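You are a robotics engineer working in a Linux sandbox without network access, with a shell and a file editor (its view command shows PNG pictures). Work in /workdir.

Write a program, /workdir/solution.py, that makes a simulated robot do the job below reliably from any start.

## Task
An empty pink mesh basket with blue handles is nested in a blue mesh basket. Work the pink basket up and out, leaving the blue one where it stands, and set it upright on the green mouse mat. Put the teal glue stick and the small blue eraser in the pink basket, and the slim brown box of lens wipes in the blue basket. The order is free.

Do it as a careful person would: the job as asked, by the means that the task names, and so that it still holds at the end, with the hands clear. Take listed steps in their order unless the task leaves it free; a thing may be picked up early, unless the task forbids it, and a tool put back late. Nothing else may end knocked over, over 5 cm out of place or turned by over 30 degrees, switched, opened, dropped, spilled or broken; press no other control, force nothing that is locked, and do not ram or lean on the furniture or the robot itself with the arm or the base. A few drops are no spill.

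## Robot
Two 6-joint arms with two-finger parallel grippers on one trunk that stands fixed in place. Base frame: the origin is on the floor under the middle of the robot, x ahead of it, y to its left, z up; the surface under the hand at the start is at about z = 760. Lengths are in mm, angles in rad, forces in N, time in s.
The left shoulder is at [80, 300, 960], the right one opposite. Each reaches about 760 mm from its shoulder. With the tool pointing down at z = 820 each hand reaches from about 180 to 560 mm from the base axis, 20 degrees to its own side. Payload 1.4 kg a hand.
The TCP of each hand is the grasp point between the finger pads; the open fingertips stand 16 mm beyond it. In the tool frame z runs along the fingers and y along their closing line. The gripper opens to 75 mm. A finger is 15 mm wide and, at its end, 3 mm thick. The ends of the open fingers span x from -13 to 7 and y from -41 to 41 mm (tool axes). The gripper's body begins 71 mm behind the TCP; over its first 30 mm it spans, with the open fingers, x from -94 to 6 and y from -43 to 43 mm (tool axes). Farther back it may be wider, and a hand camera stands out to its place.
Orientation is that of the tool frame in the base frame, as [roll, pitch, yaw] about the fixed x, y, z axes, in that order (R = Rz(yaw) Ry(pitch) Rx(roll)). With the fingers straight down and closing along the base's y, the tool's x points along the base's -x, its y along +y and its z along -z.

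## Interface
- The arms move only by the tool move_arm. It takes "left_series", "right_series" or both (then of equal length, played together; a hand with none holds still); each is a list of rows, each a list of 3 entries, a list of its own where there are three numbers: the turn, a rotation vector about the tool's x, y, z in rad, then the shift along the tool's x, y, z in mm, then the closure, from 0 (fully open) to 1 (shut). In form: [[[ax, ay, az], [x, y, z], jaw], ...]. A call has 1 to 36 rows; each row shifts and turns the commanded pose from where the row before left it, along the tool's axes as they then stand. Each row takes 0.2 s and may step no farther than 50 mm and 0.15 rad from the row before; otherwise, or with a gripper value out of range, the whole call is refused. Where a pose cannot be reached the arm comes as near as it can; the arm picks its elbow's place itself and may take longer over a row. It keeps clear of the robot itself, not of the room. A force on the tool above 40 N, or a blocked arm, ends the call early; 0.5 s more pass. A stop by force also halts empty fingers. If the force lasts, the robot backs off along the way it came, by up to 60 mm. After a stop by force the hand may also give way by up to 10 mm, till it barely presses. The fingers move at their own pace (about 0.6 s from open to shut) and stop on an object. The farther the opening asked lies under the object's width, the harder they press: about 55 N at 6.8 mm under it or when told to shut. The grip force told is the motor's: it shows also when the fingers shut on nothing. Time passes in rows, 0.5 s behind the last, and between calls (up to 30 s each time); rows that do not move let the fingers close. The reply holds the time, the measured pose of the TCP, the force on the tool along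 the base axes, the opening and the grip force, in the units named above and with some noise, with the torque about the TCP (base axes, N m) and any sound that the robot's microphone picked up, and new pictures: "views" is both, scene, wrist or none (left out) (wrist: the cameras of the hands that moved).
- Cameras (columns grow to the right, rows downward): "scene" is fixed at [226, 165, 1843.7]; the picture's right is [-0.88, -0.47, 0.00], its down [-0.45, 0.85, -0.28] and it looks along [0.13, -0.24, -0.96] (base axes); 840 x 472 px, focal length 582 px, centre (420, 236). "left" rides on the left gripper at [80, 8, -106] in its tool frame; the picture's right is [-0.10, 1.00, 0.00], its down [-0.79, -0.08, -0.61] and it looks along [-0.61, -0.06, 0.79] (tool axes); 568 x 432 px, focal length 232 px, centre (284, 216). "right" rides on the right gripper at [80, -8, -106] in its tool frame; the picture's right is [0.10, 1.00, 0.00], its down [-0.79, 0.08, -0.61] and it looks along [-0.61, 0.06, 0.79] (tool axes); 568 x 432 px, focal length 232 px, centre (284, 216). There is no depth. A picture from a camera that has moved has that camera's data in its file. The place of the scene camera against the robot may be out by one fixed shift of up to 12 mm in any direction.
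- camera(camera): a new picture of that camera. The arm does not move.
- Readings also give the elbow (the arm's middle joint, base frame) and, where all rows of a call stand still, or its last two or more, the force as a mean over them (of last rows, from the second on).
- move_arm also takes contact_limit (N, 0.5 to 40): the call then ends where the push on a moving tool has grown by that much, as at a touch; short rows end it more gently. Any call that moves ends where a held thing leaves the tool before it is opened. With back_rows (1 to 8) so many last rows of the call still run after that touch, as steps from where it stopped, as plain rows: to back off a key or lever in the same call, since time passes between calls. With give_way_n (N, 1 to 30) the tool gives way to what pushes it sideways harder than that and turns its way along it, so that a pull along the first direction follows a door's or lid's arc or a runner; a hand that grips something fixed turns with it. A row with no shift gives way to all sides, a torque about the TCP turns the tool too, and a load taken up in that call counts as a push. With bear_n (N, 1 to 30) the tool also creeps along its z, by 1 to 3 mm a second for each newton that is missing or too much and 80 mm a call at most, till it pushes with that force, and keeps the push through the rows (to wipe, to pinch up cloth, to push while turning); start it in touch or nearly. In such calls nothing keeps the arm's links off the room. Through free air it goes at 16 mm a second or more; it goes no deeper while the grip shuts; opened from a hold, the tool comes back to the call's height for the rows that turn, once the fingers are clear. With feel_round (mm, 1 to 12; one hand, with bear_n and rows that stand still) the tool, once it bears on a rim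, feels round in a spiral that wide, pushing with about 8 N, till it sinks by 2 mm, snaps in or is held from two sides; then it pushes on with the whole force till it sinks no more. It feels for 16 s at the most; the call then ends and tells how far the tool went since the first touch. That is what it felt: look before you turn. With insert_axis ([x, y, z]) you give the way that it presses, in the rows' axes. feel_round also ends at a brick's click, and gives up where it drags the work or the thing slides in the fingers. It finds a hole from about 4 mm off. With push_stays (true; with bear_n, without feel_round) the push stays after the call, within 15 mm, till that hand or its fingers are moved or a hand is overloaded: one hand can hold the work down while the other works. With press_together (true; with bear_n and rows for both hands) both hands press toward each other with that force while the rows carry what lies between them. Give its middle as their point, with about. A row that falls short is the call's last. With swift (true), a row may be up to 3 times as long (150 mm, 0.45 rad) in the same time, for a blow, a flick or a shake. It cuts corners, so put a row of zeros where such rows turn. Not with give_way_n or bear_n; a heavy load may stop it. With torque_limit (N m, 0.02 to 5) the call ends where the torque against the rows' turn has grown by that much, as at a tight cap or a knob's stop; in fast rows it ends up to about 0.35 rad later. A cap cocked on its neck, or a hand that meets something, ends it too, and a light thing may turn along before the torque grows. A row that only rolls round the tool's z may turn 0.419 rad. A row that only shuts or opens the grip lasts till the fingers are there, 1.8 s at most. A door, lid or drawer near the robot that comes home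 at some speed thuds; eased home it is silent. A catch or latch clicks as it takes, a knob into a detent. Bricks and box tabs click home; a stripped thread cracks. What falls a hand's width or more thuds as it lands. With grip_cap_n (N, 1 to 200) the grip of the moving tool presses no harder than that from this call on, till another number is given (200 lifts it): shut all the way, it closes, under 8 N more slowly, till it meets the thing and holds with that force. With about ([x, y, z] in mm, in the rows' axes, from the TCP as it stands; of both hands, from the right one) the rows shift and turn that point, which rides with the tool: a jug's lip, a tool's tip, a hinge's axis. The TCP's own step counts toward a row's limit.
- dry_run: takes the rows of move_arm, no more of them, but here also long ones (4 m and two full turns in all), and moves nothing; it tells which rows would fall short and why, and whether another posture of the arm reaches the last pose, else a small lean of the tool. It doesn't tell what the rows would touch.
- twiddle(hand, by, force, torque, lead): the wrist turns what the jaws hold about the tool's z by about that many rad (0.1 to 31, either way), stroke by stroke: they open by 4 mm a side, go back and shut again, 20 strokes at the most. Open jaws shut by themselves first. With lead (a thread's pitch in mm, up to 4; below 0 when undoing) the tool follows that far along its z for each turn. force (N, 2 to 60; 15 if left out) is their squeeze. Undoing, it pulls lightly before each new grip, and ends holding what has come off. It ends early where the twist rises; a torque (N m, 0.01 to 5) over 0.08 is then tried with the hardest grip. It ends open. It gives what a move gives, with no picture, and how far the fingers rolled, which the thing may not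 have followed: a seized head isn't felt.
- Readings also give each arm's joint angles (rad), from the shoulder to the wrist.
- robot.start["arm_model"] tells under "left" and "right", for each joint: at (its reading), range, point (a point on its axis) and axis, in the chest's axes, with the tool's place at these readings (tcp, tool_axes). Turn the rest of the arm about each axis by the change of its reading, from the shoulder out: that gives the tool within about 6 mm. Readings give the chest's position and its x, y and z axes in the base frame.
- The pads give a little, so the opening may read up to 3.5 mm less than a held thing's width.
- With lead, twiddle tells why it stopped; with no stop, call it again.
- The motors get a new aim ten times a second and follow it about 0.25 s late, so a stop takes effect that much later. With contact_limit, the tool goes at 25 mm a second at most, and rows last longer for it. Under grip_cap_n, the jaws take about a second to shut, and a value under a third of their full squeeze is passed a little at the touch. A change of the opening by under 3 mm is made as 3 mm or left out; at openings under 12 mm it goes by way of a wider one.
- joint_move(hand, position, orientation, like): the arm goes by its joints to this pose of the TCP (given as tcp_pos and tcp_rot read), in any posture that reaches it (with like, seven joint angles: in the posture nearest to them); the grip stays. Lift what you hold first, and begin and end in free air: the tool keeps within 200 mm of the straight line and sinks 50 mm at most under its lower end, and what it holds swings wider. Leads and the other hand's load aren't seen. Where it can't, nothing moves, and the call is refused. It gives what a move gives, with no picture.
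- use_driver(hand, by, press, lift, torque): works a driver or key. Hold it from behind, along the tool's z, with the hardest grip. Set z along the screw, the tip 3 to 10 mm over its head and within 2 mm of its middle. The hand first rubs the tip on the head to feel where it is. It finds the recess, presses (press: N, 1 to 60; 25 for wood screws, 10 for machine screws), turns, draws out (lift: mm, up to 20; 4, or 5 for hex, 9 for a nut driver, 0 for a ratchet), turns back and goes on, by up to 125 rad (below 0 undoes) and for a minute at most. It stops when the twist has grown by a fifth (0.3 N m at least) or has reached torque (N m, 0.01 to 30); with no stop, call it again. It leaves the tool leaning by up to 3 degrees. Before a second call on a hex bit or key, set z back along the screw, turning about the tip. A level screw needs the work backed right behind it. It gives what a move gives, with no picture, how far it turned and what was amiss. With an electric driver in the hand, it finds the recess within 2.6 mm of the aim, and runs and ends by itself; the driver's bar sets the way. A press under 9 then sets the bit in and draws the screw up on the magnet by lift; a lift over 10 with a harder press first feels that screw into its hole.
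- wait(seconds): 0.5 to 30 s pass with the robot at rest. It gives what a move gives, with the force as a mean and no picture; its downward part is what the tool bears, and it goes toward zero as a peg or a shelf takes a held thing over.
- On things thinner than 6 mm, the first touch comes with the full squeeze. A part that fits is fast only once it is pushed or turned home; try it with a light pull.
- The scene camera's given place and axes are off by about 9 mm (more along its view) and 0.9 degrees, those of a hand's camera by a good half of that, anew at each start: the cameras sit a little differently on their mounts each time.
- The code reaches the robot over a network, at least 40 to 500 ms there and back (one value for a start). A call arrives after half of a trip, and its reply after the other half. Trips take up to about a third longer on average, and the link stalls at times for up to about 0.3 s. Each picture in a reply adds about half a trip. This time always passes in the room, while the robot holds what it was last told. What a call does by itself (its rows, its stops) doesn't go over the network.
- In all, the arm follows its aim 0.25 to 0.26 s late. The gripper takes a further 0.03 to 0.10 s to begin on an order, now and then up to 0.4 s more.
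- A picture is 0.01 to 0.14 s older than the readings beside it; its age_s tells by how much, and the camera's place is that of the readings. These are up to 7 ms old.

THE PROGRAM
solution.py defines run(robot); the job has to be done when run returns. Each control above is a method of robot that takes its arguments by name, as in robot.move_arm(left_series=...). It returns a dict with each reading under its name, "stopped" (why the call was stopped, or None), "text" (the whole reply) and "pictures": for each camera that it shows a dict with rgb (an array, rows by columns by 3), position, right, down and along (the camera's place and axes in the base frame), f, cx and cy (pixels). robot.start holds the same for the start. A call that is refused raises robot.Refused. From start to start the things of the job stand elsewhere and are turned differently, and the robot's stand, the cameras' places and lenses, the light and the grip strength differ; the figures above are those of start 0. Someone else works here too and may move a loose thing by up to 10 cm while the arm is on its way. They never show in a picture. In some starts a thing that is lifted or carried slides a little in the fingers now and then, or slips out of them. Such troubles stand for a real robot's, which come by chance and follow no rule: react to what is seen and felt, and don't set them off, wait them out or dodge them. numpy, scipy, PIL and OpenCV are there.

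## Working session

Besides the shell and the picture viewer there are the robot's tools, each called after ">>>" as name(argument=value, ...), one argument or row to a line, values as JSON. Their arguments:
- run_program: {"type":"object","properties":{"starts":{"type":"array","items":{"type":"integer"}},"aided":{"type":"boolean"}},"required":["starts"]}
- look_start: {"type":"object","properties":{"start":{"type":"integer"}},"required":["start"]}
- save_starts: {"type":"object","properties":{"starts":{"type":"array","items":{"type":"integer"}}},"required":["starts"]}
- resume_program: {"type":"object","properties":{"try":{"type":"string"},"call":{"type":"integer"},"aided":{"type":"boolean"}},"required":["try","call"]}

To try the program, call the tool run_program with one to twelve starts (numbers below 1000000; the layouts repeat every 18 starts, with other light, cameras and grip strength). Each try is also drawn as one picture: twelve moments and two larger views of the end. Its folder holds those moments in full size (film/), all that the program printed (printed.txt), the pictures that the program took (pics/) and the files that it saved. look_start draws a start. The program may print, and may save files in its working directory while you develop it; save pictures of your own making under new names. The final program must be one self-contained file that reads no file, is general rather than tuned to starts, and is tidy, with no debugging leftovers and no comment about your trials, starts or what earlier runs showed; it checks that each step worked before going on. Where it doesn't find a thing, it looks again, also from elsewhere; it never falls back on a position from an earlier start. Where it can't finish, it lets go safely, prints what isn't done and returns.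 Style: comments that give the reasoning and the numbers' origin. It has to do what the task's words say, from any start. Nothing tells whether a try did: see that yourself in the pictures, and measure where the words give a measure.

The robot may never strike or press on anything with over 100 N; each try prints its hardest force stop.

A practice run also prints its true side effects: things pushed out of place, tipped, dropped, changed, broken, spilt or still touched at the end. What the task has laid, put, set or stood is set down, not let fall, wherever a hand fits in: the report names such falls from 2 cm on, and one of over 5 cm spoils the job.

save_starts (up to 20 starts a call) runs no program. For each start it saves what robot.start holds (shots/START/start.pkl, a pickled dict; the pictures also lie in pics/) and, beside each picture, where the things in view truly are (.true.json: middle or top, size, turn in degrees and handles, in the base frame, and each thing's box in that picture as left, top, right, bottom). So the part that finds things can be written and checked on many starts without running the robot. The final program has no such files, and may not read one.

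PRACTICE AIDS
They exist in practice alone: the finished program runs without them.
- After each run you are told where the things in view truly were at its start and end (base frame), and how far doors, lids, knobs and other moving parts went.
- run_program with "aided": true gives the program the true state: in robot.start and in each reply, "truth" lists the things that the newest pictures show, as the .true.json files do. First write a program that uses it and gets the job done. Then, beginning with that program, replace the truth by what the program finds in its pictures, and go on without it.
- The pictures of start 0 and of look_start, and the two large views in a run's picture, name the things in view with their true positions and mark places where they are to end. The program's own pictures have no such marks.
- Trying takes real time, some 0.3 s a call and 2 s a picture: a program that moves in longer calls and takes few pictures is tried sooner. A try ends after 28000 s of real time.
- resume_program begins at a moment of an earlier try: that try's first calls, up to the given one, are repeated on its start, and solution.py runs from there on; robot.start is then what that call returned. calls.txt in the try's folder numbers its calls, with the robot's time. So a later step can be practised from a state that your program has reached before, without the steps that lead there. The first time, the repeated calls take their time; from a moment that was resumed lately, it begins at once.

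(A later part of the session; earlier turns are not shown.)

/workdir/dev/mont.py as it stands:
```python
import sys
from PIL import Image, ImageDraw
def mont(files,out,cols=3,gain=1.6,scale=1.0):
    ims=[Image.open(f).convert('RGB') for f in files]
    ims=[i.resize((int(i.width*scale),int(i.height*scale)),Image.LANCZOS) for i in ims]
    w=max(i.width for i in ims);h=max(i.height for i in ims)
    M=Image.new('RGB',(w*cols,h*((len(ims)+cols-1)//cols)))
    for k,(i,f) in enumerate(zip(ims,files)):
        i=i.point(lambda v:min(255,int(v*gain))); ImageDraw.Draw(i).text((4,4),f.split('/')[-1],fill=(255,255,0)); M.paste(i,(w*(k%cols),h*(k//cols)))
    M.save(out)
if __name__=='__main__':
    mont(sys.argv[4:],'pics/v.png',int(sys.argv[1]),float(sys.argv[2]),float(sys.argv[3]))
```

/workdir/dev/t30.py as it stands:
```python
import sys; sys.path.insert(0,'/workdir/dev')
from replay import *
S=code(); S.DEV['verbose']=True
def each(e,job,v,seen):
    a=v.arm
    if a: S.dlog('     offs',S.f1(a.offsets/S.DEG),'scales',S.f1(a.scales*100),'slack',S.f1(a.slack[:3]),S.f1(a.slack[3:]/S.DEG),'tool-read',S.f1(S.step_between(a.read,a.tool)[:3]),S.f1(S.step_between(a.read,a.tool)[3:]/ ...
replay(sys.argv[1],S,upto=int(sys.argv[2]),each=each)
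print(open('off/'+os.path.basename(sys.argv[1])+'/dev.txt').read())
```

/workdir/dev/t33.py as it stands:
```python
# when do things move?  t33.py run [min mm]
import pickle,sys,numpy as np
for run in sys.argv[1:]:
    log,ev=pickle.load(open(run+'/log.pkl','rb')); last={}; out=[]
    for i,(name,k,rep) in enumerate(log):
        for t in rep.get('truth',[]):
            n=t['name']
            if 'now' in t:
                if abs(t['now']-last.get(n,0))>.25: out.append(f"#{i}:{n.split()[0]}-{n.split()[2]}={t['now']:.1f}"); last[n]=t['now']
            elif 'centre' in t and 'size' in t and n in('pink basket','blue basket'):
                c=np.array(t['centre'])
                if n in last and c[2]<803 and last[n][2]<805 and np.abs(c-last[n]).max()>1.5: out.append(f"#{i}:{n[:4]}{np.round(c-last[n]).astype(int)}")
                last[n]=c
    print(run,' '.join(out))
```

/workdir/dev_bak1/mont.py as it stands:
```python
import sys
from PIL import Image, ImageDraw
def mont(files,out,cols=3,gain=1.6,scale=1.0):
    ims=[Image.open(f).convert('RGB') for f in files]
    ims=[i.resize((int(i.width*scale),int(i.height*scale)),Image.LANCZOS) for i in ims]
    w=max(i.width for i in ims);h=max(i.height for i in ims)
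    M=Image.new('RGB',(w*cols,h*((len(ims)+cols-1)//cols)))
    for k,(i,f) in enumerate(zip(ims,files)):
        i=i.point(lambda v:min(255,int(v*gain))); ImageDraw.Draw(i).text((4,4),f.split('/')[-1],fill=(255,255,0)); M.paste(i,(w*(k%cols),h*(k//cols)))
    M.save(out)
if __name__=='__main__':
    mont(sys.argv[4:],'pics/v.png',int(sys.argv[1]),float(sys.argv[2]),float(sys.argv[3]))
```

>>> run_program(
  starts=[6,7,8,9,10,11],
  aided=true,
)

```text
start 6: the program ran to its end; ended at 246 s after 111 calls; force stops 0; side effects: none; picture: runs/010_start6/film.png
truly, at the start (base frame, mm): pink basket middle [490.0, 50.0, 839.0], turned -90.0 degrees; green mouse mat top [509.0, -237.0, 762.0], turned -88.0 degrees; glue stick middle [374.0, -166.0, 808.0], turned -27.0 degrees; pink basket top [490.0, 50.0, 803.0], turned -90.0 degrees; blue eraser middle [398.0, -354.0, 768.0], turned -100.0 degrees; lens wipes box middle [365.0, 132.0, 768.0], turned -89.0 degrees; blue basket top [490.0, 50.0, 763.0], turned -90.0 degrees; green mouse mat middle [540.0, -230.0, 761.0], turned -90.0 degrees; pink basket left handle middle [490.0, 111.0, 881.0], turned to -0.0 degrees (shut 0.0, open 100.0); blue basket left handle middle [490.0, 111.0, 842.0], turned to -0.0 degrees (shut 0.0, open 100.0); blue basket middle [490.0, 50.0, 799.0], turned -90.0 degrees; pink basket right handle middle [490.0, -11.0, 881.0], turned to -0.0 degrees (shut 0.0, open 100.0); blue butterfly claw hair clip jaw middle [685.0, 322.0, 781.0], turned to -0.0 degrees (shut 0.0, open 52.0); blue basket right handle middle [490.0, -11.0, 842.0], turned to -0.0 degrees (shut 0.0, open 100.0); blue butterfly claw hair clip middle [685.0, 322.0, 767.0], turned -115.0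 degrees; black claw hair clip jaw middle [698.0, 244.0, 774.0], turned to -0.0 degrees (shut 0.0, open 52.0)
truly, at the end (base frame, mm): pink basket middle [530.0, -228.0, 802.0], turned 179.0 degrees; green mouse mat top [509.0, -237.0, 762.0], turned -88.0 degrees; glue stick middle [571.0, -232.0, 814.0], turned -44.0 degrees; pink basket top [530.0, -228.0, 765.0], turned 179.0 degrees; blue eraser middle [504.0, -229.0, 773.0], turned -91.0 degrees; lens wipes box middle [500.0, 51.0, 771.0], turned -91.0 degrees; blue basket top [489.0, 48.0, 763.0], turned -90.0 degrees
truly, parts that move: pink basket left handle turns from 0 (shut) to 100 (open) degrees: -0 at the start, -0 to -0 on the way, -0 at the end; blue basket left handle turns from 0 (shut) to 100 (open) degrees: -0 at the start, -0 to -0 on the way, -0 at the end; pink basket right handle turns from 0 (shut) to 100 (open) degrees: -0 at the start, -0 to -0 on the way, -0 at the end; blue butterfly claw hair clip jaw turns from 0 (shut) to 52 (open) degrees: -0 at the start, -0 to -0 on the way, -0 at the end; blue basket right handle turns from 0 (shut) to 100 (open) degrees: -0 at the start, -0 to -0 on the way, -0 at the end; black claw hair clip jaw turns from 0 (shut) to 52 (open) degrees: -0 at the start, -0 to -0 on the way, -0 at the end; cream spotted bow hair clip jaw turns from 0 (shut) to 24 (open) degrees: -0 at the start, -0 to -0 on the way, -0 at the end; pink plush hair clip jaw turns from 0 (shut) to 24 (open) degrees: -0 at the start, -0 to -0 on the way, -0 at the end

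start 7: the program ran to its end; ended at 238 s after 112 calls; force stops 0; side effects: none; picture: runs/010_start7/film.png
truly, at the start (base frame, mm): pink basket middle [440.0, 0.0, 839.0], turned -90.0 degrees; green mouse mat top [459.0, -287.0, 762.0], turned -88.0 degrees; glue stick middle [348.0, -149.0, 808.0], turned 107.0 degrees; pink basket top [440.0, 0.0, 803.0], turned -90.0 degrees; blue eraser middle [309.0, -290.0, 768.0], turned -3.0 degrees; lens wipes box middle [477.0, 171.0, 768.0], turned -167.0 degrees; blue basket top [440.0, 0.0, 763.0], turned -90.0 degrees; green mouse mat middle [490.0, -280.0, 761.0], turned -90.0 degrees; pink basket left handle middle [440.0, 61.0, 881.0], turned to -0.0 degrees (shut 0.0, open 100.0); pink basket right handle middle [440.0, -61.0, 881.0], turned to -0.0 degrees (shut 0.0, open 100.0); blue basket left handle middle [440.0, 61.0, 842.0], turned to -0.0 degrees (shut 0.0, open 100.0); blue basket right handle middle [440.0, -61.0, 842.0], turned to -0.0 degrees (shut 0.0, open 100.0); blue butterfly claw hair clip jaw middle [635.0, 272.0, 781.0], turned to -0.0 degrees (shut 0.0, open 52.0); blue butterfly claw hair clip middle [635.0, 272.0, 767.0], turned -115.0 degrees; black claw hair clip jaw middle [648.0, 194.0, 774.0], turned to -0.0 degrees (shut 0.0, open 52.0); black claw hair clip middle [646.0, 194.0, 765.0], turned -70.0 degrees
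truly, at the end (base frame, mm): pink basket middle [479.0, -279.0, 802.0], turned -90.0 degrees; green mouse mat top [459.0, -287.0, 762.0], turned -88.0 degrees; glue stick middle [466.0, -250.0, 814.0], turned 100.0 degrees; pink basket top [479.0, -279.0, 765.0], turned -90.0 degrees; blue eraser middle [482.0, -306.0, 773.0], turned 0.0 degrees; lens wipes box middle [438.0, -1.0, 771.0], turned 90.0 degrees; blue basket top [439.0, -2.0, 763.0], turned -90.0 degrees; pink basket right handle middle [480.0, -339.0, 844.0], turned to -0.0 degrees (shut 0.0, open 100.0)
truly, parts that move: pink basket left handle turns from 0 (shut) to 100 (open) degrees: -0 at the start, -0 to -0 on the way, -0 at the end; pink basket right handle turns from 0 (shut) to 100 (open) degrees: -0 at the start, -0 to -0 on the way, -0 at the end; blue basket left handle turns from 0 (shut) to 100 (open) degrees: -0 at the start, -0 to -0 on the way, -0 at the end; blue basket right handle turns from 0 (shut) to 100 (open) degrees: -0 at the start, -0 to -0 on the way, -0 at the end; blue butterfly claw hair clip jaw turns from 0 (shut) to 52 (open) degrees: -0 at the start, -0 to -0 on the way, -0 at the end; black claw hair clip jaw turns from 0 (shut) to 52 (open) degrees: -0 at the start, -0 to -0 on the way, -0 at the end; pink plush hair clip jaw turns from 0 (shut) to 24 (open) degrees: -0 at the start, -0 to -0 on the way, -0 at the end; cream spotted bow hair clip jaw turns from 0 (shut) to 24 (open) degrees: -0 at the start, -0 to -0 on the way, -0 at the end

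start 8: the program ran to its end; ended at 247 s after 108 calls; force stops 0; side effects: none; picture: runs/010_start8/film.png
truly, at the start (base frame, mm): pink basket middle [440.0, 100.0, 839.0], turned -90.0 degrees; green mouse mat top [459.0, -187.0, 762.0], turned -88.0 degrees; glue stick middle [326.0, -59.0, 808.0], turned 173.0 degrees; pink basket top [440.0, 100.0, 803.0], turned -90.0 degrees; blue eraser middle [309.0, -174.0, 768.0], turned 176.0 degrees; lens wipes box middle [372.0, 415.0, 768.0], turned 62.0 degrees; blue basket top [440.0, 100.0, 763.0], turned -90.0 degrees; pink basket left handle middle [440.0, 161.0, 881.0], turned to -0.0 degrees (shut 0.0, open 100.0); blue basket left handle middle [440.0, 161.0, 842.0], turned to -0.0 degrees (shut 0.0, open 100.0); green mouse mat middle [490.0, -180.0, 761.0], turned -90.0 degrees; blue basket middle [440.0, 100.0, 799.0], turned -90.0 degrees; pink basket right handle middle [440.0, 39.0, 881.0], turned to -0.0 degrees (shut 0.0, open 100.0); blue basket right handle middle [440.0, 39.0, 842.0], turned to -0.0 degrees (shut 0.0, open 100.0); blue bow hair clip middle [624.0, 224.0, 767.0], turned -32.0 degrees; blue butterfly claw hair clip jaw middle [635.0, 372.0, 781.0], turned to -0.0 degrees (shut 0.0, open 52.0); black claw hair clip jaw middle [648.0, 294.0, 774.0], turned to -0.0 degrees (shut 0.0, open 52.0)
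truly, at the end (base frame, mm): pink basket middle [474.0, -178.0, 802.0], turned -90.0 degrees; green mouse mat top [459.0, -187.0, 762.0], turned -88.0 degrees; glue stick middle [465.0, -147.0, 814.0], turned 161.0 degrees; pink basket top [474.0, -178.0, 765.0], turned -90.0 degrees; blue eraser middle [475.0, -206.0, 773.0], turned -180.0 degrees; lens wipes box middle [438.0, 101.0, 771.0], turned -91.0 degrees; blue basket top [440.0, 97.0, 763.0], turned -91.0 degrees
truly, parts that move: pink basket left handle turns from 0 (shut) to 100 (open) degrees: -0 at the start, -0 to -0 on the way, -0 at the end; blue basket left handle turns from 0 (shut) to 100 (open) degrees: -0 at the start, -0 to -0 on the way, -0 at the end; pink basket right handle turns from 0 (shut) to 100 (open) degrees: -0 at the start, -0 to -0 on the way, -0 at the end; blue basket right handle turns from 0 (shut) to 100 (open) degrees: -0 at the start, -0 to -0 on the way, -0 at the end; blue butterfly claw hair clip jaw turns from 0 (shut) to 52 (open) degrees: -0 at the start, -0 to -0 on the way, -0 at the end; black claw hair clip jaw turns from 0 (shut) to 52 (open) degrees: -0 at the start, -0 to -0 on the way, -0 at the end; cream spotted bow hair clip jaw turns from 0 (shut) to 24 (open) degrees: -0 at the start, -0 to -0 on the way, -0 at the end; silver bow hair clip jaw turns from 0 (shut) to 24 (open) degrees: -0 at the start, -0 to -0 on the way, -0 at the end

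start 9: the program ran to its end; ended at 274 s after 119 calls; force stops 0; side effects: none; picture: runs/010_start9/film.png
truly, at the start (base frame, mm): pink basket middle [440.0, 50.0, 839.0], turned -90.0 degrees; green mouse mat top [459.0, -237.0, 762.0], turned -88.0 degrees; glue stick middle [431.0, -74.0, 808.0], turned 13.0 degrees; pink basket top [440.0, 50.0, 803.0], turned -90.0 degrees; blue eraser middle [331.0, -105.0, 768.0], turned -137.0 degrees; lens wipes box middle [442.0, 209.0, 768.0], turned -131.0 degrees; blue basket top [440.0, 50.0, 763.0], turned -90.0 degrees; green mouse mat middle [490.0, -230.0, 761.0], turned -90.0 degrees; pink basket left handle middle [440.0, 111.0, 881.0], turned to -0.0 degrees (shut 0.0, open 100.0); blue basket left handle middle [440.0, 111.0, 842.0], turned to -0.0 degrees (shut 0.0, open 100.0); blue butterfly claw hair clip jaw middle [635.0, 322.0, 781.0], turned to -0.0 degrees (shut 0.0, open 52.0); blue butterfly claw hair clip middle [635.0, 322.0, 767.0], turned -115.0 degrees; blue basket middle [440.0, 50.0, 799.0], turned -90.0 degrees; black claw hair clip jaw middle [648.0, 244.0, 774.0], turned to -0.0 degrees (shut 0.0, open 52.0); black claw hair clip middle [646.0, 244.0, 765.0], turned -70.0 degrees; blue bow hair clip middle [624.0, 174.0, 767.0], turned -32.0 degrees
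truly, at the end (base frame, mm): pink basket middle [479.0, -232.0, 802.0], turned -91.0 degrees; green mouse mat top [459.0, -237.0, 762.0], turned -88.0 degrees; glue stick middle [470.0, -264.0, 814.0], turned 17.0 degrees; pink basket top [479.0, -232.0, 765.0], turned -91.0 degrees; blue eraser middle [479.0, -208.0, 773.0], turned 178.0 degrees; lens wipes box middle [424.0, 60.0, 771.0], turned 90.0 degrees; blue basket top [438.0, 53.0, 763.0], turned -90.0 degrees; pink basket right handle middle [477.0, -293.0, 844.0], turned to -0.0 degrees (shut 0.0, open 100.0)
truly, parts that move: pink basket left handle turns from 0 (shut) to 100 (open) degrees: -0 at the start, -0 to 0.1 on the way, -0 at the end; blue basket left handle turns from 0 (shut) to 100 (open) degrees: -0 at the start, -0 to -0 on the way, -0 at the end; blue butterfly claw hair clip jaw turns from 0 (shut) to 52 (open) degrees: -0 at the start, -0 to -0 on the way, -0 at the end; black claw hair clip jaw turns from 0 (shut) to 52 (open) degrees: -0 at the start, -0 to -0 on the way, -0 at the end; pink basket right handle turns from 0 (shut) to 100 (open) degrees: -0 at the start, -0 to -0 on the way, -0 at the end; blue basket right handle turns from 0 (shut) to 100 (open) degrees: -0 at the start, -0 to -0 on the way, -0 at the end; silver bow hair clip jaw turns from 0 (shut) to 24 (open) degrees: -0 at the start, -0 to -0 on the way, -0 at the end; cream spotted bow hair clip jaw turns from 0 (shut) to 24 (open) degrees: -0 at the start, -0 to -0 on the way, -0 at the end

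start 10: the program ran to its end; ended at 228 s after 109 calls; force stops 0; side effects: none; picture: runs/010_start10/film.png
truly, at the start (base frame, mm): pink basket middle [490.0, 100.0, 839.0], turned -90.0 degrees; green mouse mat top [509.0, -187.0, 762.0], turned -88.0 degrees; glue stick middle [352.0, 18.0, 808.0], turned 167.0 degrees; pink basket top [490.0, 100.0, 803.0], turned -90.0 degrees; blue eraser middle [382.0, -272.0, 768.0], turned -56.0 degrees; lens wipes box middle [382.0, 326.0, 768.0], turned -145.0 degrees; blue basket top [490.0, 100.0, 763.0], turned -90.0 degrees; pink basket left handle middle [490.0, 161.0, 881.0], turned to -0.0 degrees (shut 0.0, open 100.0); blue basket left handle middle [490.0, 161.0, 842.0], turned to -0.0 degrees (shut 0.0, open 100.0); green mouse mat middle [540.0, -180.0, 761.0], turned -90.0 degrees; blue basket middle [490.0, 100.0, 799.0], turned -90.0 degrees; pink basket right handle middle [490.0, 39.0, 881.0], turned to -0.0 degrees (shut 0.0, open 100.0); blue basket right handle middle [490.0, 39.0, 842.0], turned to -0.0 degrees (shut 0.0, open 100.0); blue bow hair clip middle [674.0, 224.0, 767.0], turned -32.0 degrees; blue butterfly claw hair clip jaw middle [685.0, 372.0, 781.0], turned to -0.0 degrees (shut 0.0, open 52.0); blue butterfly claw hair clip middle [685.0, 372.0, 767.0], turned -115.0 degrees
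truly, at the end (base frame, mm): pink basket middle [523.0, -176.0, 802.0], turned -89.0 degrees; green mouse mat top [509.0, -187.0, 762.0], turned -88.0 degrees; glue stick middle [515.0, -150.0, 814.0], turned 156.0 degrees; pink basket top [523.0, -176.0, 765.0], turned -89.0 degrees; blue eraser middle [513.0, -191.0, 773.0], turned -89.0 degrees; lens wipes box middle [489.0, 100.0, 771.0], turned 90.0 degrees; blue basket top [489.0, 98.0, 763.0], turned -90.0 degrees
truly, parts that move: pink basket left handle turns from 0 (shut) to 100 (open) degrees: -0 at the start, -0 to -0 on the way, -0 at the end; blue basket left handle turns from 0 (shut) to 100 (open) degrees: -0 at the start, -0 to -0 on the way, -0 at the end; pink basket right handle turns from 0 (shut) to 100 (open) degrees: -0 at the start, -0 to -0 on the way, -0 at the end; blue basket right handle turns from 0 (shut) to 100 (open) degrees: -0 at the start, -0 to -0 on the way, -0 at the end; blue butterfly claw hair clip jaw turns from 0 (shut) to 52 (open) degrees: -0 at the start, -0 to -0 on the way, -0 at the end; black claw hair clip jaw turns from 0 (shut) to 52 (open) degrees: -0 at the start, -0 to -0 on the way, -0 at the end; cream spotted bow hair clip jaw turns from 0 (shut) to 24 (open) degrees: -0 at the start, -0 to -0 on the way, -0 at the end; silver bow hair clip jaw turns from 0 (shut) to 24 (open) degrees: -0 at the start, -0 to -0 on the way, -0 at the end

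start 11: the program ran to its end; ended at 245 s after 108 calls; force stops 0; side effects: none; picture: runs/010_start11/film.png
truly, at the start (base frame, mm): pink basket middle [490.0, 50.0, 839.0], turned -90.0 degrees; green mouse mat top [509.0, -237.0, 762.0], turned -88.0 degrees; glue stick middle [384.0, -191.0, 808.0], turned 56.0 degrees; pink basket top [490.0, 50.0, 803.0], turned -90.0 degrees; blue eraser middle [379.0, -253.0, 768.0], turned 165.0 degrees; lens wipes box middle [513.0, 203.0, 768.0], turned 66.0 degrees; blue basket top [490.0, 50.0, 763.0], turned -90.0 degrees; green mouse mat middle [540.0, -230.0, 761.0], turned -90.0 degrees; pink basket left handle middle [490.0, 111.0, 881.0], turned to -0.0 degrees (shut 0.0, open 100.0); blue basket left handle middle [490.0, 111.0, 842.0], turned to -0.0 degrees (shut 0.0, open 100.0); blue basket middle [490.0, 50.0, 799.0], turned -90.0 degrees; pink basket right handle middle [490.0, -11.0, 881.0], turned to -0.0 degrees (shut 0.0, open 100.0); blue butterfly claw hair clip jaw middle [685.0, 322.0, 781.0], turned to -0.0 degrees (shut 0.0, open 52.0); blue basket right handle middle [490.0, -11.0, 842.0], turned to -0.0 degrees (shut 0.0, open 100.0); blue butterfly claw hair clip middle [685.0, 322.0, 767.0], turned -115.0 degrees; black claw hair clip jaw middle [698.0, 244.0, 774.0], turned to -0.0 degrees (shut 0.0, open 52.0)
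truly, at the end (base frame, mm): pink basket middle [535.0, -227.0, 802.0], turned -91.0 degrees; green mouse mat top [509.0, -237.0, 762.0], turned -88.0 degrees; glue stick middle [522.0, -264.0, 814.0], turned 27.0 degrees; pink basket top [535.0, -227.0, 765.0], turned -91.0 degrees; blue eraser middle [535.0, -215.0, 773.0], turned 179.0 degrees; lens wipes box middle [488.0, 54.0, 771.0], turned -91.0 degrees; blue basket top [489.0, 48.0, 763.0], turned -90.0 degrees
truly, parts that move: pink basket left handle turns from 0 (shut) to 100 (open) degrees: -0 at the start, -0 to -0 on the way, -0 at the end; blue basket left handle turns from 0 (shut) to 100 (open) degrees: -0 at the start, -0 to -0 on the way, -0 at the end; pink basket right handle turns from 0 (shut) to 100 (open) degrees: -0 at the start, -0 to -0 on the way, -0 at the end; blue butterfly claw hair clip jaw turns from 0 (shut) to 52 (open) degrees: -0 at the start, -0 to -0 on the way, -0 at the end; blue basket right handle turns from 0 (shut) to 100 (open) degrees: -0 at the start, -0 to -0 on the way, -0 at the end; black claw hair clip jaw turns from 0 (shut) to 52 (open) degrees: -0 at the start, -0 to -0 on the way, -0 at the end; pink plush hair clip jaw turns from 0 (shut) to 24 (open) degrees: -0 at the start, -0 to -0 on the way, -0 at the end; white plush rabbit hair clip jaw turns from 0 (shut) to 24 (open) degrees: -0 at the start, -0 to -0 on the way, -0 at the end
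```

```bash
cd /workdir; cp -r dev dev_bak2; python3 dev/t33.py runs/010_start*; grep -h "SETBACK\|STOP\|Traceback" runs/010_start*/dev.txt | cut -c1-200; sed -n 6,40p runs/010_start6/dev.txt | grep -v '^  \[' | cut -c1-190; grep -A60 "MOVE box" runs/010_start9/dev.txt | cut -c1-190
```

```text
runs/010_start10 #16:blue[ 0 -2  0]
runs/010_start11 
runs/010_start6 #14:blue[ 0 -2  0] #57:pink[1 4 0]
runs/010_start7 
runs/010_start8 #14:blue[ 0 -3  0]
runs/010_start9 #14:blue[ 0 -2  0] #15:blue[-2  1  0] #38:pink[ 0 -1 -2] #112:blue[0 3 0]
MOVE pink basket
  PLAN blue basket 9.7 r [494 -31 875] h-1 p20 r13 | 8.7 r [492 -31 874] h-1 p28 r13
  V2 right: gree q0.98/0.8 e[ 7 -5 -1]-0d; blue q0.82/1.0 e[ 6 -3 0]-0d 
  V3 right: gree q0.99/0.5 e[ 7 -4 -1]-0d; blue q0.80/1.0 e[ 7 -3 0]0d 
  descend: want [491 -32 875] h0 p20 r13 off [ 0.6  0.8 48.5] [-0.1 -0.3 -0. ]
  at grip: want [491 -32 875] h0 p20 r13 off [2.2 0.3 1.8] [-0.1 -0.   0.2]
  X4 pink bask [490  50 839] y-90 t0; glue stic [ 374 -166  808] y-27 t0; blue eras [ 398 -354  768] y-100 t0; lens wipe [365 132 768] y-89 t0; blue bask [490  50 799] y-90 t0 
  V5 right: gree q0.98/0.5 e[ 6 -4 -1]-0d; blue q0.90/0.7 e[ 7 -2 0]0d 
  lifted: want [491 -32 875] h0 p20 r13 off [-0.5 -0.6 79.5] [0.  0.4 0.3]
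  X6 pink bask [487  48 922] y-90 t1; glue stic [ 374 -166  808] y-27 t0; blue eras [ 398 -354  768] y-100 t0; lens wipe [365 132 768] y-89 t0; blue bask [489  48 799] y-90 t0 held e[ 8 -2 -
  place: want [ 526 -312  835] h-0 p20 r13 off [-35.  279.5 119.5] [0.  0.4 0.7]
  V7 right: gree q0.58/0.4 NO; blue q0.90/0.3 [496  47 760] 
  V8 scene: gree q0.98/1.0 [ 551 -233  760]; blue q0.95/1.0 [496  46 760]; box  q0.89/1.0 e[ 5 -4 0]1d; eras q0.84/1.0 e[12 -7 0]1d; glue q0.84/1.0 e[ 9 -5 0] 
  place: want [ 457 -229  835] h-89 p20 r13 off [-261.  -367.2  157.2] [ 7.1 15.2 24.8]
  V9 right: gree q1.00/0.4 e[ 8 -4 -1]0d; eras q0.78/1.0 e[ 7 -7 0]0d; glue q0.80/0.6 e[ 6 -4 0] 
  place: want [ 455 -230  835] h-90 p20 r13 off [  4.1   3.  119.3] [ 0.  -1.6 -0.1]
MOVE box of lens wipes
  PLAN box of lens wipes -6.6 l [441 218 785] h50 p15 r-9 | -9.0 l [440 217 785] h50 p22 r-9
  [214s #93] r 26r  tool [ 200.6 -598.6  937.3] open 38.2 F [1.8, -4.0, 0.6]  
  [220s #94] l 27r  tool [411.2 198.9 903.6] open 40.0 F [4.6, -0.8, 1.2]  
  [222s #95] l 3r  tool [411.5 199.8 903.4] open 58.0 F [0.9, 0.2, -0.1]  
  V27 left: blue q0.81/0.5 e[0 8 0]0d; box  q0.84/1.0 e[ 2 13 0]1d 
  [224s #97] l 9r  tool [440.1 217.9 828.7] open 58.0 F [-1.8, 0.0, 2.1]  
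  V28 left: blue q0.38/0.5 NO; box  q0.77/0.9 e[ 2 14 0]1d 
  descend: want [440 221 785] h50 p15 r-9 off [-0.8 -5.8 46.9] [ 0.5 -0.6 -0. ]
  [227s #99] l 6r  tool [440.2 220.5 807.7] open 58.0 F [1.4, -2.2, 1.1]  
  [229s #100] l 7r  tool [439.7 220.3 784.8] open 58.0 F [0.9, -0.3, 2.3]  
  at grip: want [440 221 785] h50 p15 r-9 off [-0.1 -0.8 -0.2] [ 0.1 -0.  -0.1]
  X29 pink bask [ 479 -232  802] y-91 t0; glue stic [ 470 -264  814] y17 t0; blue eras [ 479 -208  773] y178 t0; lens wipe [442 209 768] y-131 t0; blue bask [438  49 799] y-90 t0 
  [232s #102] l 3r g tool [438.9 220.8 782.9] open 36.5 F [-0.4, 0.1, 0.0]  
  [238s #103] l 28r  tool [437.  222.  904.8] open 36.5 F [-0.6, -0.4, -3.5]  
  lifted: want [440 221 785] h50 p15 r-9 off [ -2.8   0.8 119.7] [ 0.3  0.3 -0.5]
  X30 pink bask [ 479 -232  802] y-91 t0; glue stic [ 470 -264  814] y17 t0; blue eras [ 479 -208  773] y178 t0; lens wipe [440 210 890] y-131 t0; blue bask [438  49 799] y-90 t0 held e[ 2 1
  place: want [432  70 786] h-90 p15 r-9 off [  5.4 152.3 118.8] [  0.5  -0.2 139.4]
  [246s #105] l 36r  tool [435.9  71.6 906.9] open 36.4 F [0.4, -0.4, 0.2]  
  [247s #106] l 2r  tool [430.1  69.6 902.7] open 36.4 F [2.7, -1.1, -0.4]  
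    load box of lens wipes q 0.86 [ 5.3 -1.7 -0. ] [ 0.3  0.3 -0.2] tilt 1 e[-6 2 -4]0d tilt1
  V31 left: gree q0.96/0.3 [ 492 -224  760]; blue q0.88/0.7 e[-2 9 0]0d 
  place: want [424  65 787] h-90 p15 r-9 off [  7.2   9.4 113.4] [ 0.9  0.5 -0.2]
  [249s #108] l 3r  tool [424.3  64.1 907.3] open 36.4 F [2.2, -1.4, 0.6]  
  [251s #109] l 9r  tool [424.2  63.7 871.6] open 36.4 F [0.3, -0.9, 1.2]  
  [254s #110] l 8r  tool [424.3  65.1 840.1] open 36.4 F [-0.2, 0.5, 1.5]  
  [256s #111] l 8r  tool [423.8  65.  803.4] open 36.4 F [-1.4, 1.4, 0.7]  
  [258s #112] l 7r  tool [425.5  64.  784.2] open 36.4 F [-0.8, 0.0, 1.4]  
  [259s #113] l 1r  tool [424.5  64.8 783.6] open 36.4 F [1.3, -0.9, 1.2]  
  down: want [424  65 787] h-90 p15 r-9 off [ 0.4  0.1 -3.5] [0.  0.2 0.2]
  X32 pink bask [ 479 -232  802] y-91 t0; glue stic [ 470 -264  814] y17 t0; blue eras [ 479 -208  773] y178 t0; lens wipe [424  60 772] y90 t1; blue bask [438  52 799] y-90 t0 held e[-3 5 -
  [260s #115] l 3r  tool [423.9  65.  782.9] open 43.4 F [0.7, -1.1, 0.1]  
  [266s #116] l 22r  tool [424.7  65.4 907.5] open 43.4 F [9.9, -6.2, 1.5]  
  V33 left: gree q0.97/0.4 [ 492 -226  760]; blue q0.88/0.8 e[-2 6 0]1d; pink q0.38/0.5 NO; box  q0.72/1.0 e[-2 1 0]1d 
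  [274s #118] l 36r  tool [199.6 597.5 932.6] open 43.4 F [1.3, 1.1, -0.6]  
  V34 scene: gree q0.71/0.9 [ 491 -223  760]; blue q0.93/1.0 [438  61 760]; pink q0.86/1.0 e[2 7 0]0d; box  q0.77/1.0 e[1 6 0]0d; eras q0.88/1.0 e[2 7 0]1d; glue q0.93/1.0 e[1 7 0] 
END 274.0 cpu 22.265072362
```

```bash
cd /workdir && python3 dev/mont.py 3 1.0 0.9 runs/010_start6/v007.jpg runs/010_start9/v028.jpg runs/010_start9/v031.jpg runs/010_start9/v033.jpg runs/010_start9/v032.jpg runs/010_start9/v029.jpg; grep -h "NO" runs/010_start*/dev.txt | cut -c1-170
```

```text
  V7 right: gree q0.98/0.4 e[ 4 0 -1]-1d; blue q0.00/0.5 NO 
  V9 right: gree q0.34/0.7 NO; blue q0.79/0.5 [499 102 760]; pink q0.81/1.0 e[ 4 -3 0]0d 
  V15 right: gree q0.24/0.6 NO; blue q0.68/0.5 e[9 3 0]0d; pink q0.92/0.9 e[ 4 -1 0]-0d 
  V17 right: blue q0.59/0.6 e[10 3 0]1d; pink q0.89/0.9 e[ 4 -1 0]-0d; eras q0.53/1.0 NO 
  V30 left: blue q0.90/0.7 e[4 4 0]-0d; pink q0.36/0.4 NO 
  V21 right: gree q0.33/0.5 NO; blue q0.78/0.9 e[ 5 27 0]2d; pink q0.94/0.7 e[15 24 0]2d; eras q0.94/1.0 e[17 24 0]3d 
  V23 right: pink q0.80/1.0 e[15 24 0]3d; eras q0.51/1.0 NO; glue q0.86/1.0 e[17 24 0] 
  V24 left: blue q0.34/0.5 NO; box  q0.97/0.5 e[ 3 23 0]2d 
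  V25 left: blue q0.43/0.5 NO; box  q0.97/0.6 e[ 4 20 0]2d 
  V7 right: gree q0.58/0.4 NO; blue q0.90/0.3 [496  47 760] 
  V16 right: gree q0.40/0.8 NO; blue q0.63/0.6 e[ 8 -2 0]1d; pink q0.81/0.9 e[ 6 -3 0]0d 
  V18 right: gree q0.83/0.5 e[ 6 -4 -1]0d; blue q0.61/0.6 e[ 8 -1 0]1d; pink q0.73/0.9 e[ 5 -6 0]0d; eras q0.58/1.0 NO 
  V20 right: gree q0.97/0.7 e[ 7 -3 -1]0d; blue q0.86/0.8 e[ 7 -1 0]1d; pink q0.79/0.9 e[ 8 -3 0]0d; eras q0.61/0.7 NO; glue q0.88/1.0 e[ 6 -3 0] 
  V21 right: gree q0.99/0.6 e[ 6 -3 -1]0d; pink q0.84/0.8 e[ 8 -3 0]0d; eras q0.54/0.8 NO; glue q0.87/1.0 e[ 6 -3 0] 
  V27 left: blue q0.43/0.7 NO; box  q0.87/0.9 e[ 7 -1 0]0d 
  V10 right: gree q0.44/0.6 NO; pink q0.67/0.8 e[ -5 -10 0]-1d; eras q0.85/1.0 e[-6 -7 0]-1d; glue q0.94/1.0 e[-3 -5 0] 
  V16 right: pink q0.83/0.8 e[ -5 -10 0]-1d; eras q0.68/1.0 NO; glue q0.94/0.9 e[-3 -6 0] 
  V19 right: gree q1.00/0.5 e[-6 -8 -1]-1d; blue q0.85/0.8 e[-1 -6 0]-1d; pink q0.82/0.8 e[-6 -8 0]-1d; eras q0.07/1.0 NO; glue q0.92/1.0 e[-4 -5 0] 
  V25 left: blue q0.29/0.5 NO; box  q0.87/1.0 e[ 3 -3 0]-1d 
  V26 left: blue q0.35/0.4 NO; box  q0.95/0.8 e[8 1 0]-1d 
  V33 left: gree q0.96/0.3 [ 485 -286  760]; blue q0.48/0.6 NO; pink q0.90/0.4 e[-7 -7 0]-1d; box  q0.95/0.8 e[ 1 -3 0]-1d 
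  V9 right: gree q0.44/0.6 NO; blue q0.67/0.5 [446 105 760]; pink q0.75/1.0 e[5 2 0]1d 
  V14 right: gree q0.46/0.5 NO; pink q0.84/0.9 e[5 3 0]0d; glue q0.91/1.0 e[4 4 0] 
  V16 right: gree q0.22/0.5 NO; pink q0.84/0.8 e[6 4 0]0d; eras q0.65/1.0 NO; glue q0.92/1.0 e[4 4 0] 
  V18 right: gree q0.99/0.3 e[ 6 5 -1]0d; blue q0.79/0.5 e[5 7 0]1d; pink q0.76/0.7 e[6 4 0]0d; eras q0.36/0.8 NO; glue q0.96/1.0 e[5 3 0] 
  V19 right: gree q0.99/0.4 e[ 7 4 -1]0d; blue q0.81/0.5 e[5 7 0]1d; pink q0.72/0.6 e[6 4 0]0d; eras q0.14/0.8 NO; glue q0.84/1.0 e[5 4 0] 
  V31 left: gree q0.95/0.4 [ 497 -178  760]; blue q0.51/0.7 NO; pink q0.81/0.5 e[6 2 0]-0d; box  q0.85/0.9 e[ 6 -4 0]0d 
  V7 left: gree q0.58/0.5 NO; blue q0.91/0.4 e[ 3 10 0]0d; glue q0.91/1.0 e[3 9 0] 
  V11 left: blue q0.96/0.4 e[ 4 10 0]0d; pink q0.42/0.9 NO; glue q0.91/0.9 e[2 9 0] 
  V13 right: gree q0.31/0.3 NO; blue q0.77/0.7 e[2 9 0]0d; pink q0.63/0.5 e[2 7 0]-0d; eras q0.83/1.0 e[2 8 0]0d; glue q0.93/0.7 e[2 8 0] 
  V21 right: gree q0.97/0.3 e[ 1 7 -1]-0d; blue q0.80/0.7 e[1 9 0]-0d; pink q0.45/0.5 NO; glue q0.88/1.0 e[2 7 0] 
  V24 right: gree q0.33/0.5 NO; blue q0.85/0.7 e[ 1 10 0]0d; pink q0.85/0.7 e[1 5 0]0d; eras q0.86/0.8 e[2 6 0]1d 
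  V28 left: blue q0.38/0.5 NO; box  q0.77/0.9 e[ 2 14 0]1d 
  V33 left: gree q0.97/0.4 [ 492 -226  760]; blue q0.88/0.8 e[-2 6 0]1d; pink q0.38/0.5 NO; box  q0.72/1.0 e[-2 1 0]1d 
```

View /workdir/pics/v.png

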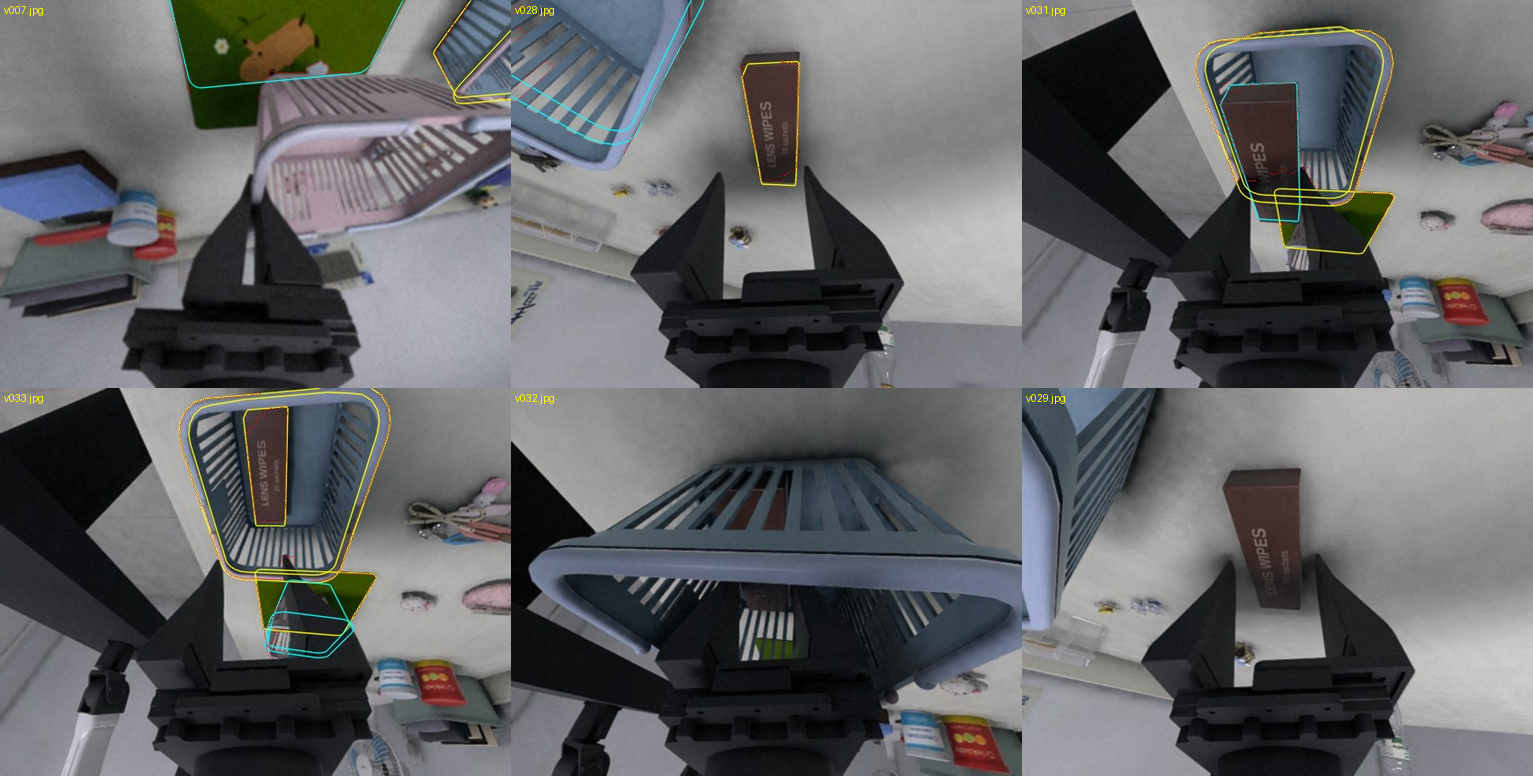

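```bash
cd /workdir && python3 dev/t30.py runs/010_start6 7 | cut -c1-200 | tail -9; python3 dev/t30.py runs/010_start9 28 | cut -c1-200 | tail -14;  python3 dev/t30.py runs/010_start11 25 | cut -c1-200 | tail -16; python3 dev/mont.py 3 1.0 0.9 off/010_start11/v024.jpg off/010_start11/v025.jpg runs/010_start7/v025.jpg runs/010_start7/v026.jpg runs/010_start7/v033.jpg runs/010_start6/v027.jpg
```

```text
      fit green mouse mat q 0.98 maha 0.5 [-0.  -0.8 -0.1] [-0.   0.1 -0. ] [0.  0.5] 0.1
      fit blue basket q 0.90 maha 2.7 [ 0.9  0.5 -0.8] [ 0.  -0.  -0.1] [-0.9 -0.8] 0.0
  V5 right: gree q0.98/0.5 e[ 6 -4 -1]-0d; blue q0.90/0.7 e[ 7 -2 0]0d 
     offs [ 0.7 -0.9  1.3 -2.1  2.2  1.8] scales [-0.7  0.7  0.6  0.1  0.1  0.4] slack [ 0.9  0.  -0.6] [ 0.  -0.  -0.1] tool-read [6.2 2.2 1.6] [-0.3 -2.1 -2.2]
      fit green mouse mat q 0.58 maha 267.9 [19.9  6.1  2.2] [ 1.1 -0.9 -9.5] [-36.7  17.7] -5.8
      fit blue basket q 0.90 maha 8.0 [-1.8 -6.4  2.3] [ 0.6 -0.  -0.1] [-0.2  0.5] 1.4
  V7 right: gree q0.58/0.4 NO; blue q0.90/0.3 [496  47 760] 
     offs [-0.  -0.8  1.  -1.7  1.6  1.2] scales [ 1.2  0.9  1.   0.6  0.8 -0.9] slack [-1.5 -0.8  1.1] [0.2 0.1 0. ] tool-read [ 2.7 -5.7  2.9] [-1.  -1.1 -1.7]

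      fit blue basket q 0.81 maha 4.8 [ 2.7  2.8 -1.5] [-0.3  0.2  0.6] [-1.3 -1.3] 0.3
      fit box of lens wipes q 0.84 maha 2.4 [-0.  -0.7  0.9] [ 0.3 -0.1 -0.1] [-0.7  2.2] 0.6
  V27 left: blue q0.81/0.5 e[0 8 0]0d; box  q0.84/1.0 e[ 2 13 0]1d 
     offs [-3.4  2.2 -1.8  3.8 -2.4  1.4] scales [ 1.5 -2.1 -2.3 -1.3  0.5 -0.1] slack [ 1.7  1.2 -0.4] [-0.   0.1  0.1] tool-read [-0.6 15.2 -7.8] [-1.4  4.7  3.8]
      fit blue basket q 0.38 maha 69.2 [ 8.2 -0.4 12.2] [-1.2 -1.2  0.1] [-1.6  0.4] 0.7
      fit box of lens wipes q 0.75 maha 4.5 [-0.1 -2.   3. ] [ 0.2 -0.4  0. ] [-0.   1.2] -0.0
      fit box of lens wipes q 0.77 maha 3.5 [-0.1  0.   3.3] [ 0.2 -0.4  0. ] [2.3 3.5] 0.2
      fit box of lens wipes q 0.06 maha 1.5 [ 0.2 -0.   0.3] [-0.1 -0.  -0. ] [-22.4  15.2] -29.3
      fit box of lens wipes q 0.77 maha 3.5 [-0.   0.   3.3] [ 0.2 -0.4  0. ] [0.3 3.5] 0.0
      fit box of lens wipes q 0.36 maha 32.4 [ 1.9 -0.2 -9.5] [-0.7 -1.3  0. ] [-22.6 -27.4] 4.0
      fit box of lens wipes q 0.02 maha 10.2 [-1.7 -1.4 -4.5] [0.3 0.1 0.1] [-70.8  32.5] 1.5
  V28 left: blue q0.38/0.5 NO; box  q0.77/0.9 e[ 2 14 0]1d 
     offs [-3.2  2.  -1.6  3.7 -2.2  1.6] scales [ 1.3 -2.5 -2.8 -1.1  0.5 -0.2] slack [ 0.7 -0.9  1.9] [ 0.1 -0.1  0.1] tool-read [-2.8 14.  -4.7] [-1.5  4.1  3.8]

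      fit eraser q 0.46 maha 0.3 [-0.1  0.4  0.2] [-0. -0.  0.] [-4.  -0.8] -4.6
      fit eraser q 0.46 maha 0.3 [0.  0.1 0.2] [-0. -0. -0.] [3.9 1.2] -4.7
      fit eraser q 0.41 maha 6.5 [-0.1  0.7  0.3] [-0.   0.1  0.1] [-2.6 -1.7] -74.4
      fit eraser q 0.51 maha 0.7 [0.3 0.  0.4] [-0.   0.1  0. ] [-4.6 -3.2] -1.2
      fit glue stick q 0.86 maha 0.2 [-0.1  0.3  0.2] [-0.  0.  0.] [0.6 0.6] 1.9
  V23 right: pink q0.80/1.0 e[15 24 0]3d; eras q0.51/1.0 NO; glue q0.86/1.0 e[17 24 0] 
     offs [ 2.2  1.7 -2.5 -1.6 -1.  -1.5] scales [-0.1  0.7  1.2  0.4  1.3 -0.2] slack [0.8 1.8 1. ] [ 0.1  0.5 -0.1] tool-read [16.7 22.8  4.3] [ 0.5 -1.9  3.9]
      fit blue basket q 0.34 maha 24.5 [ 5.  24.7 15.9] [-4.  -0.8  1.7] [ 2.1 -4.9] -0.2
      fit box of lens wipes q 0.97 maha 7.8 [ 2.3 10.3  3.7] [ 3.9 -1.5  2.4] [ 2.8 -4.2] -0.3
  V24 left: blue q0.34/0.5 NO; box  q0.97/0.5 e[ 3 23 0]2d 
     offs [ 0.6 -0.3 -0.1  0.5  3.9  2.6] scales [-1.8 -0.6 -0.   0.4  1.4  0. ] slack [-0.1  1.   0.5] [ 0.1 -0.   0. ] tool-read [ 2.3 10.3  4.1] [ 3.9 -1.6  2.4]
      fit blue basket q 0.43 maha 20.0 [ 3.8 13.5 14.5] [-7.1 -0.5 -0.5] [ 0.1 -2.3] 0.4
      fit box of lens wipes q 0.97 maha 2.4 [-0.4  4.6  0.5] [-1.2 -0.  -0.1] [ 1.4 -2.4] 0.0
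  V25 left: blue q0.43/0.5 NO; box  q0.97/0.6 e[ 4 20 0]2d 
     offs [-0.3 -0.7  0.7 -0.3  2.7  2.1] scales [-1.9 -0.5  0.  -0.9  1.1 -0.5] slack [-0.6  1.5  0.5] [ 0.1 -0.  -0. ] tool-read [ 2.  13.2  3.8] [ 2.6 -1.2  2.4]
```

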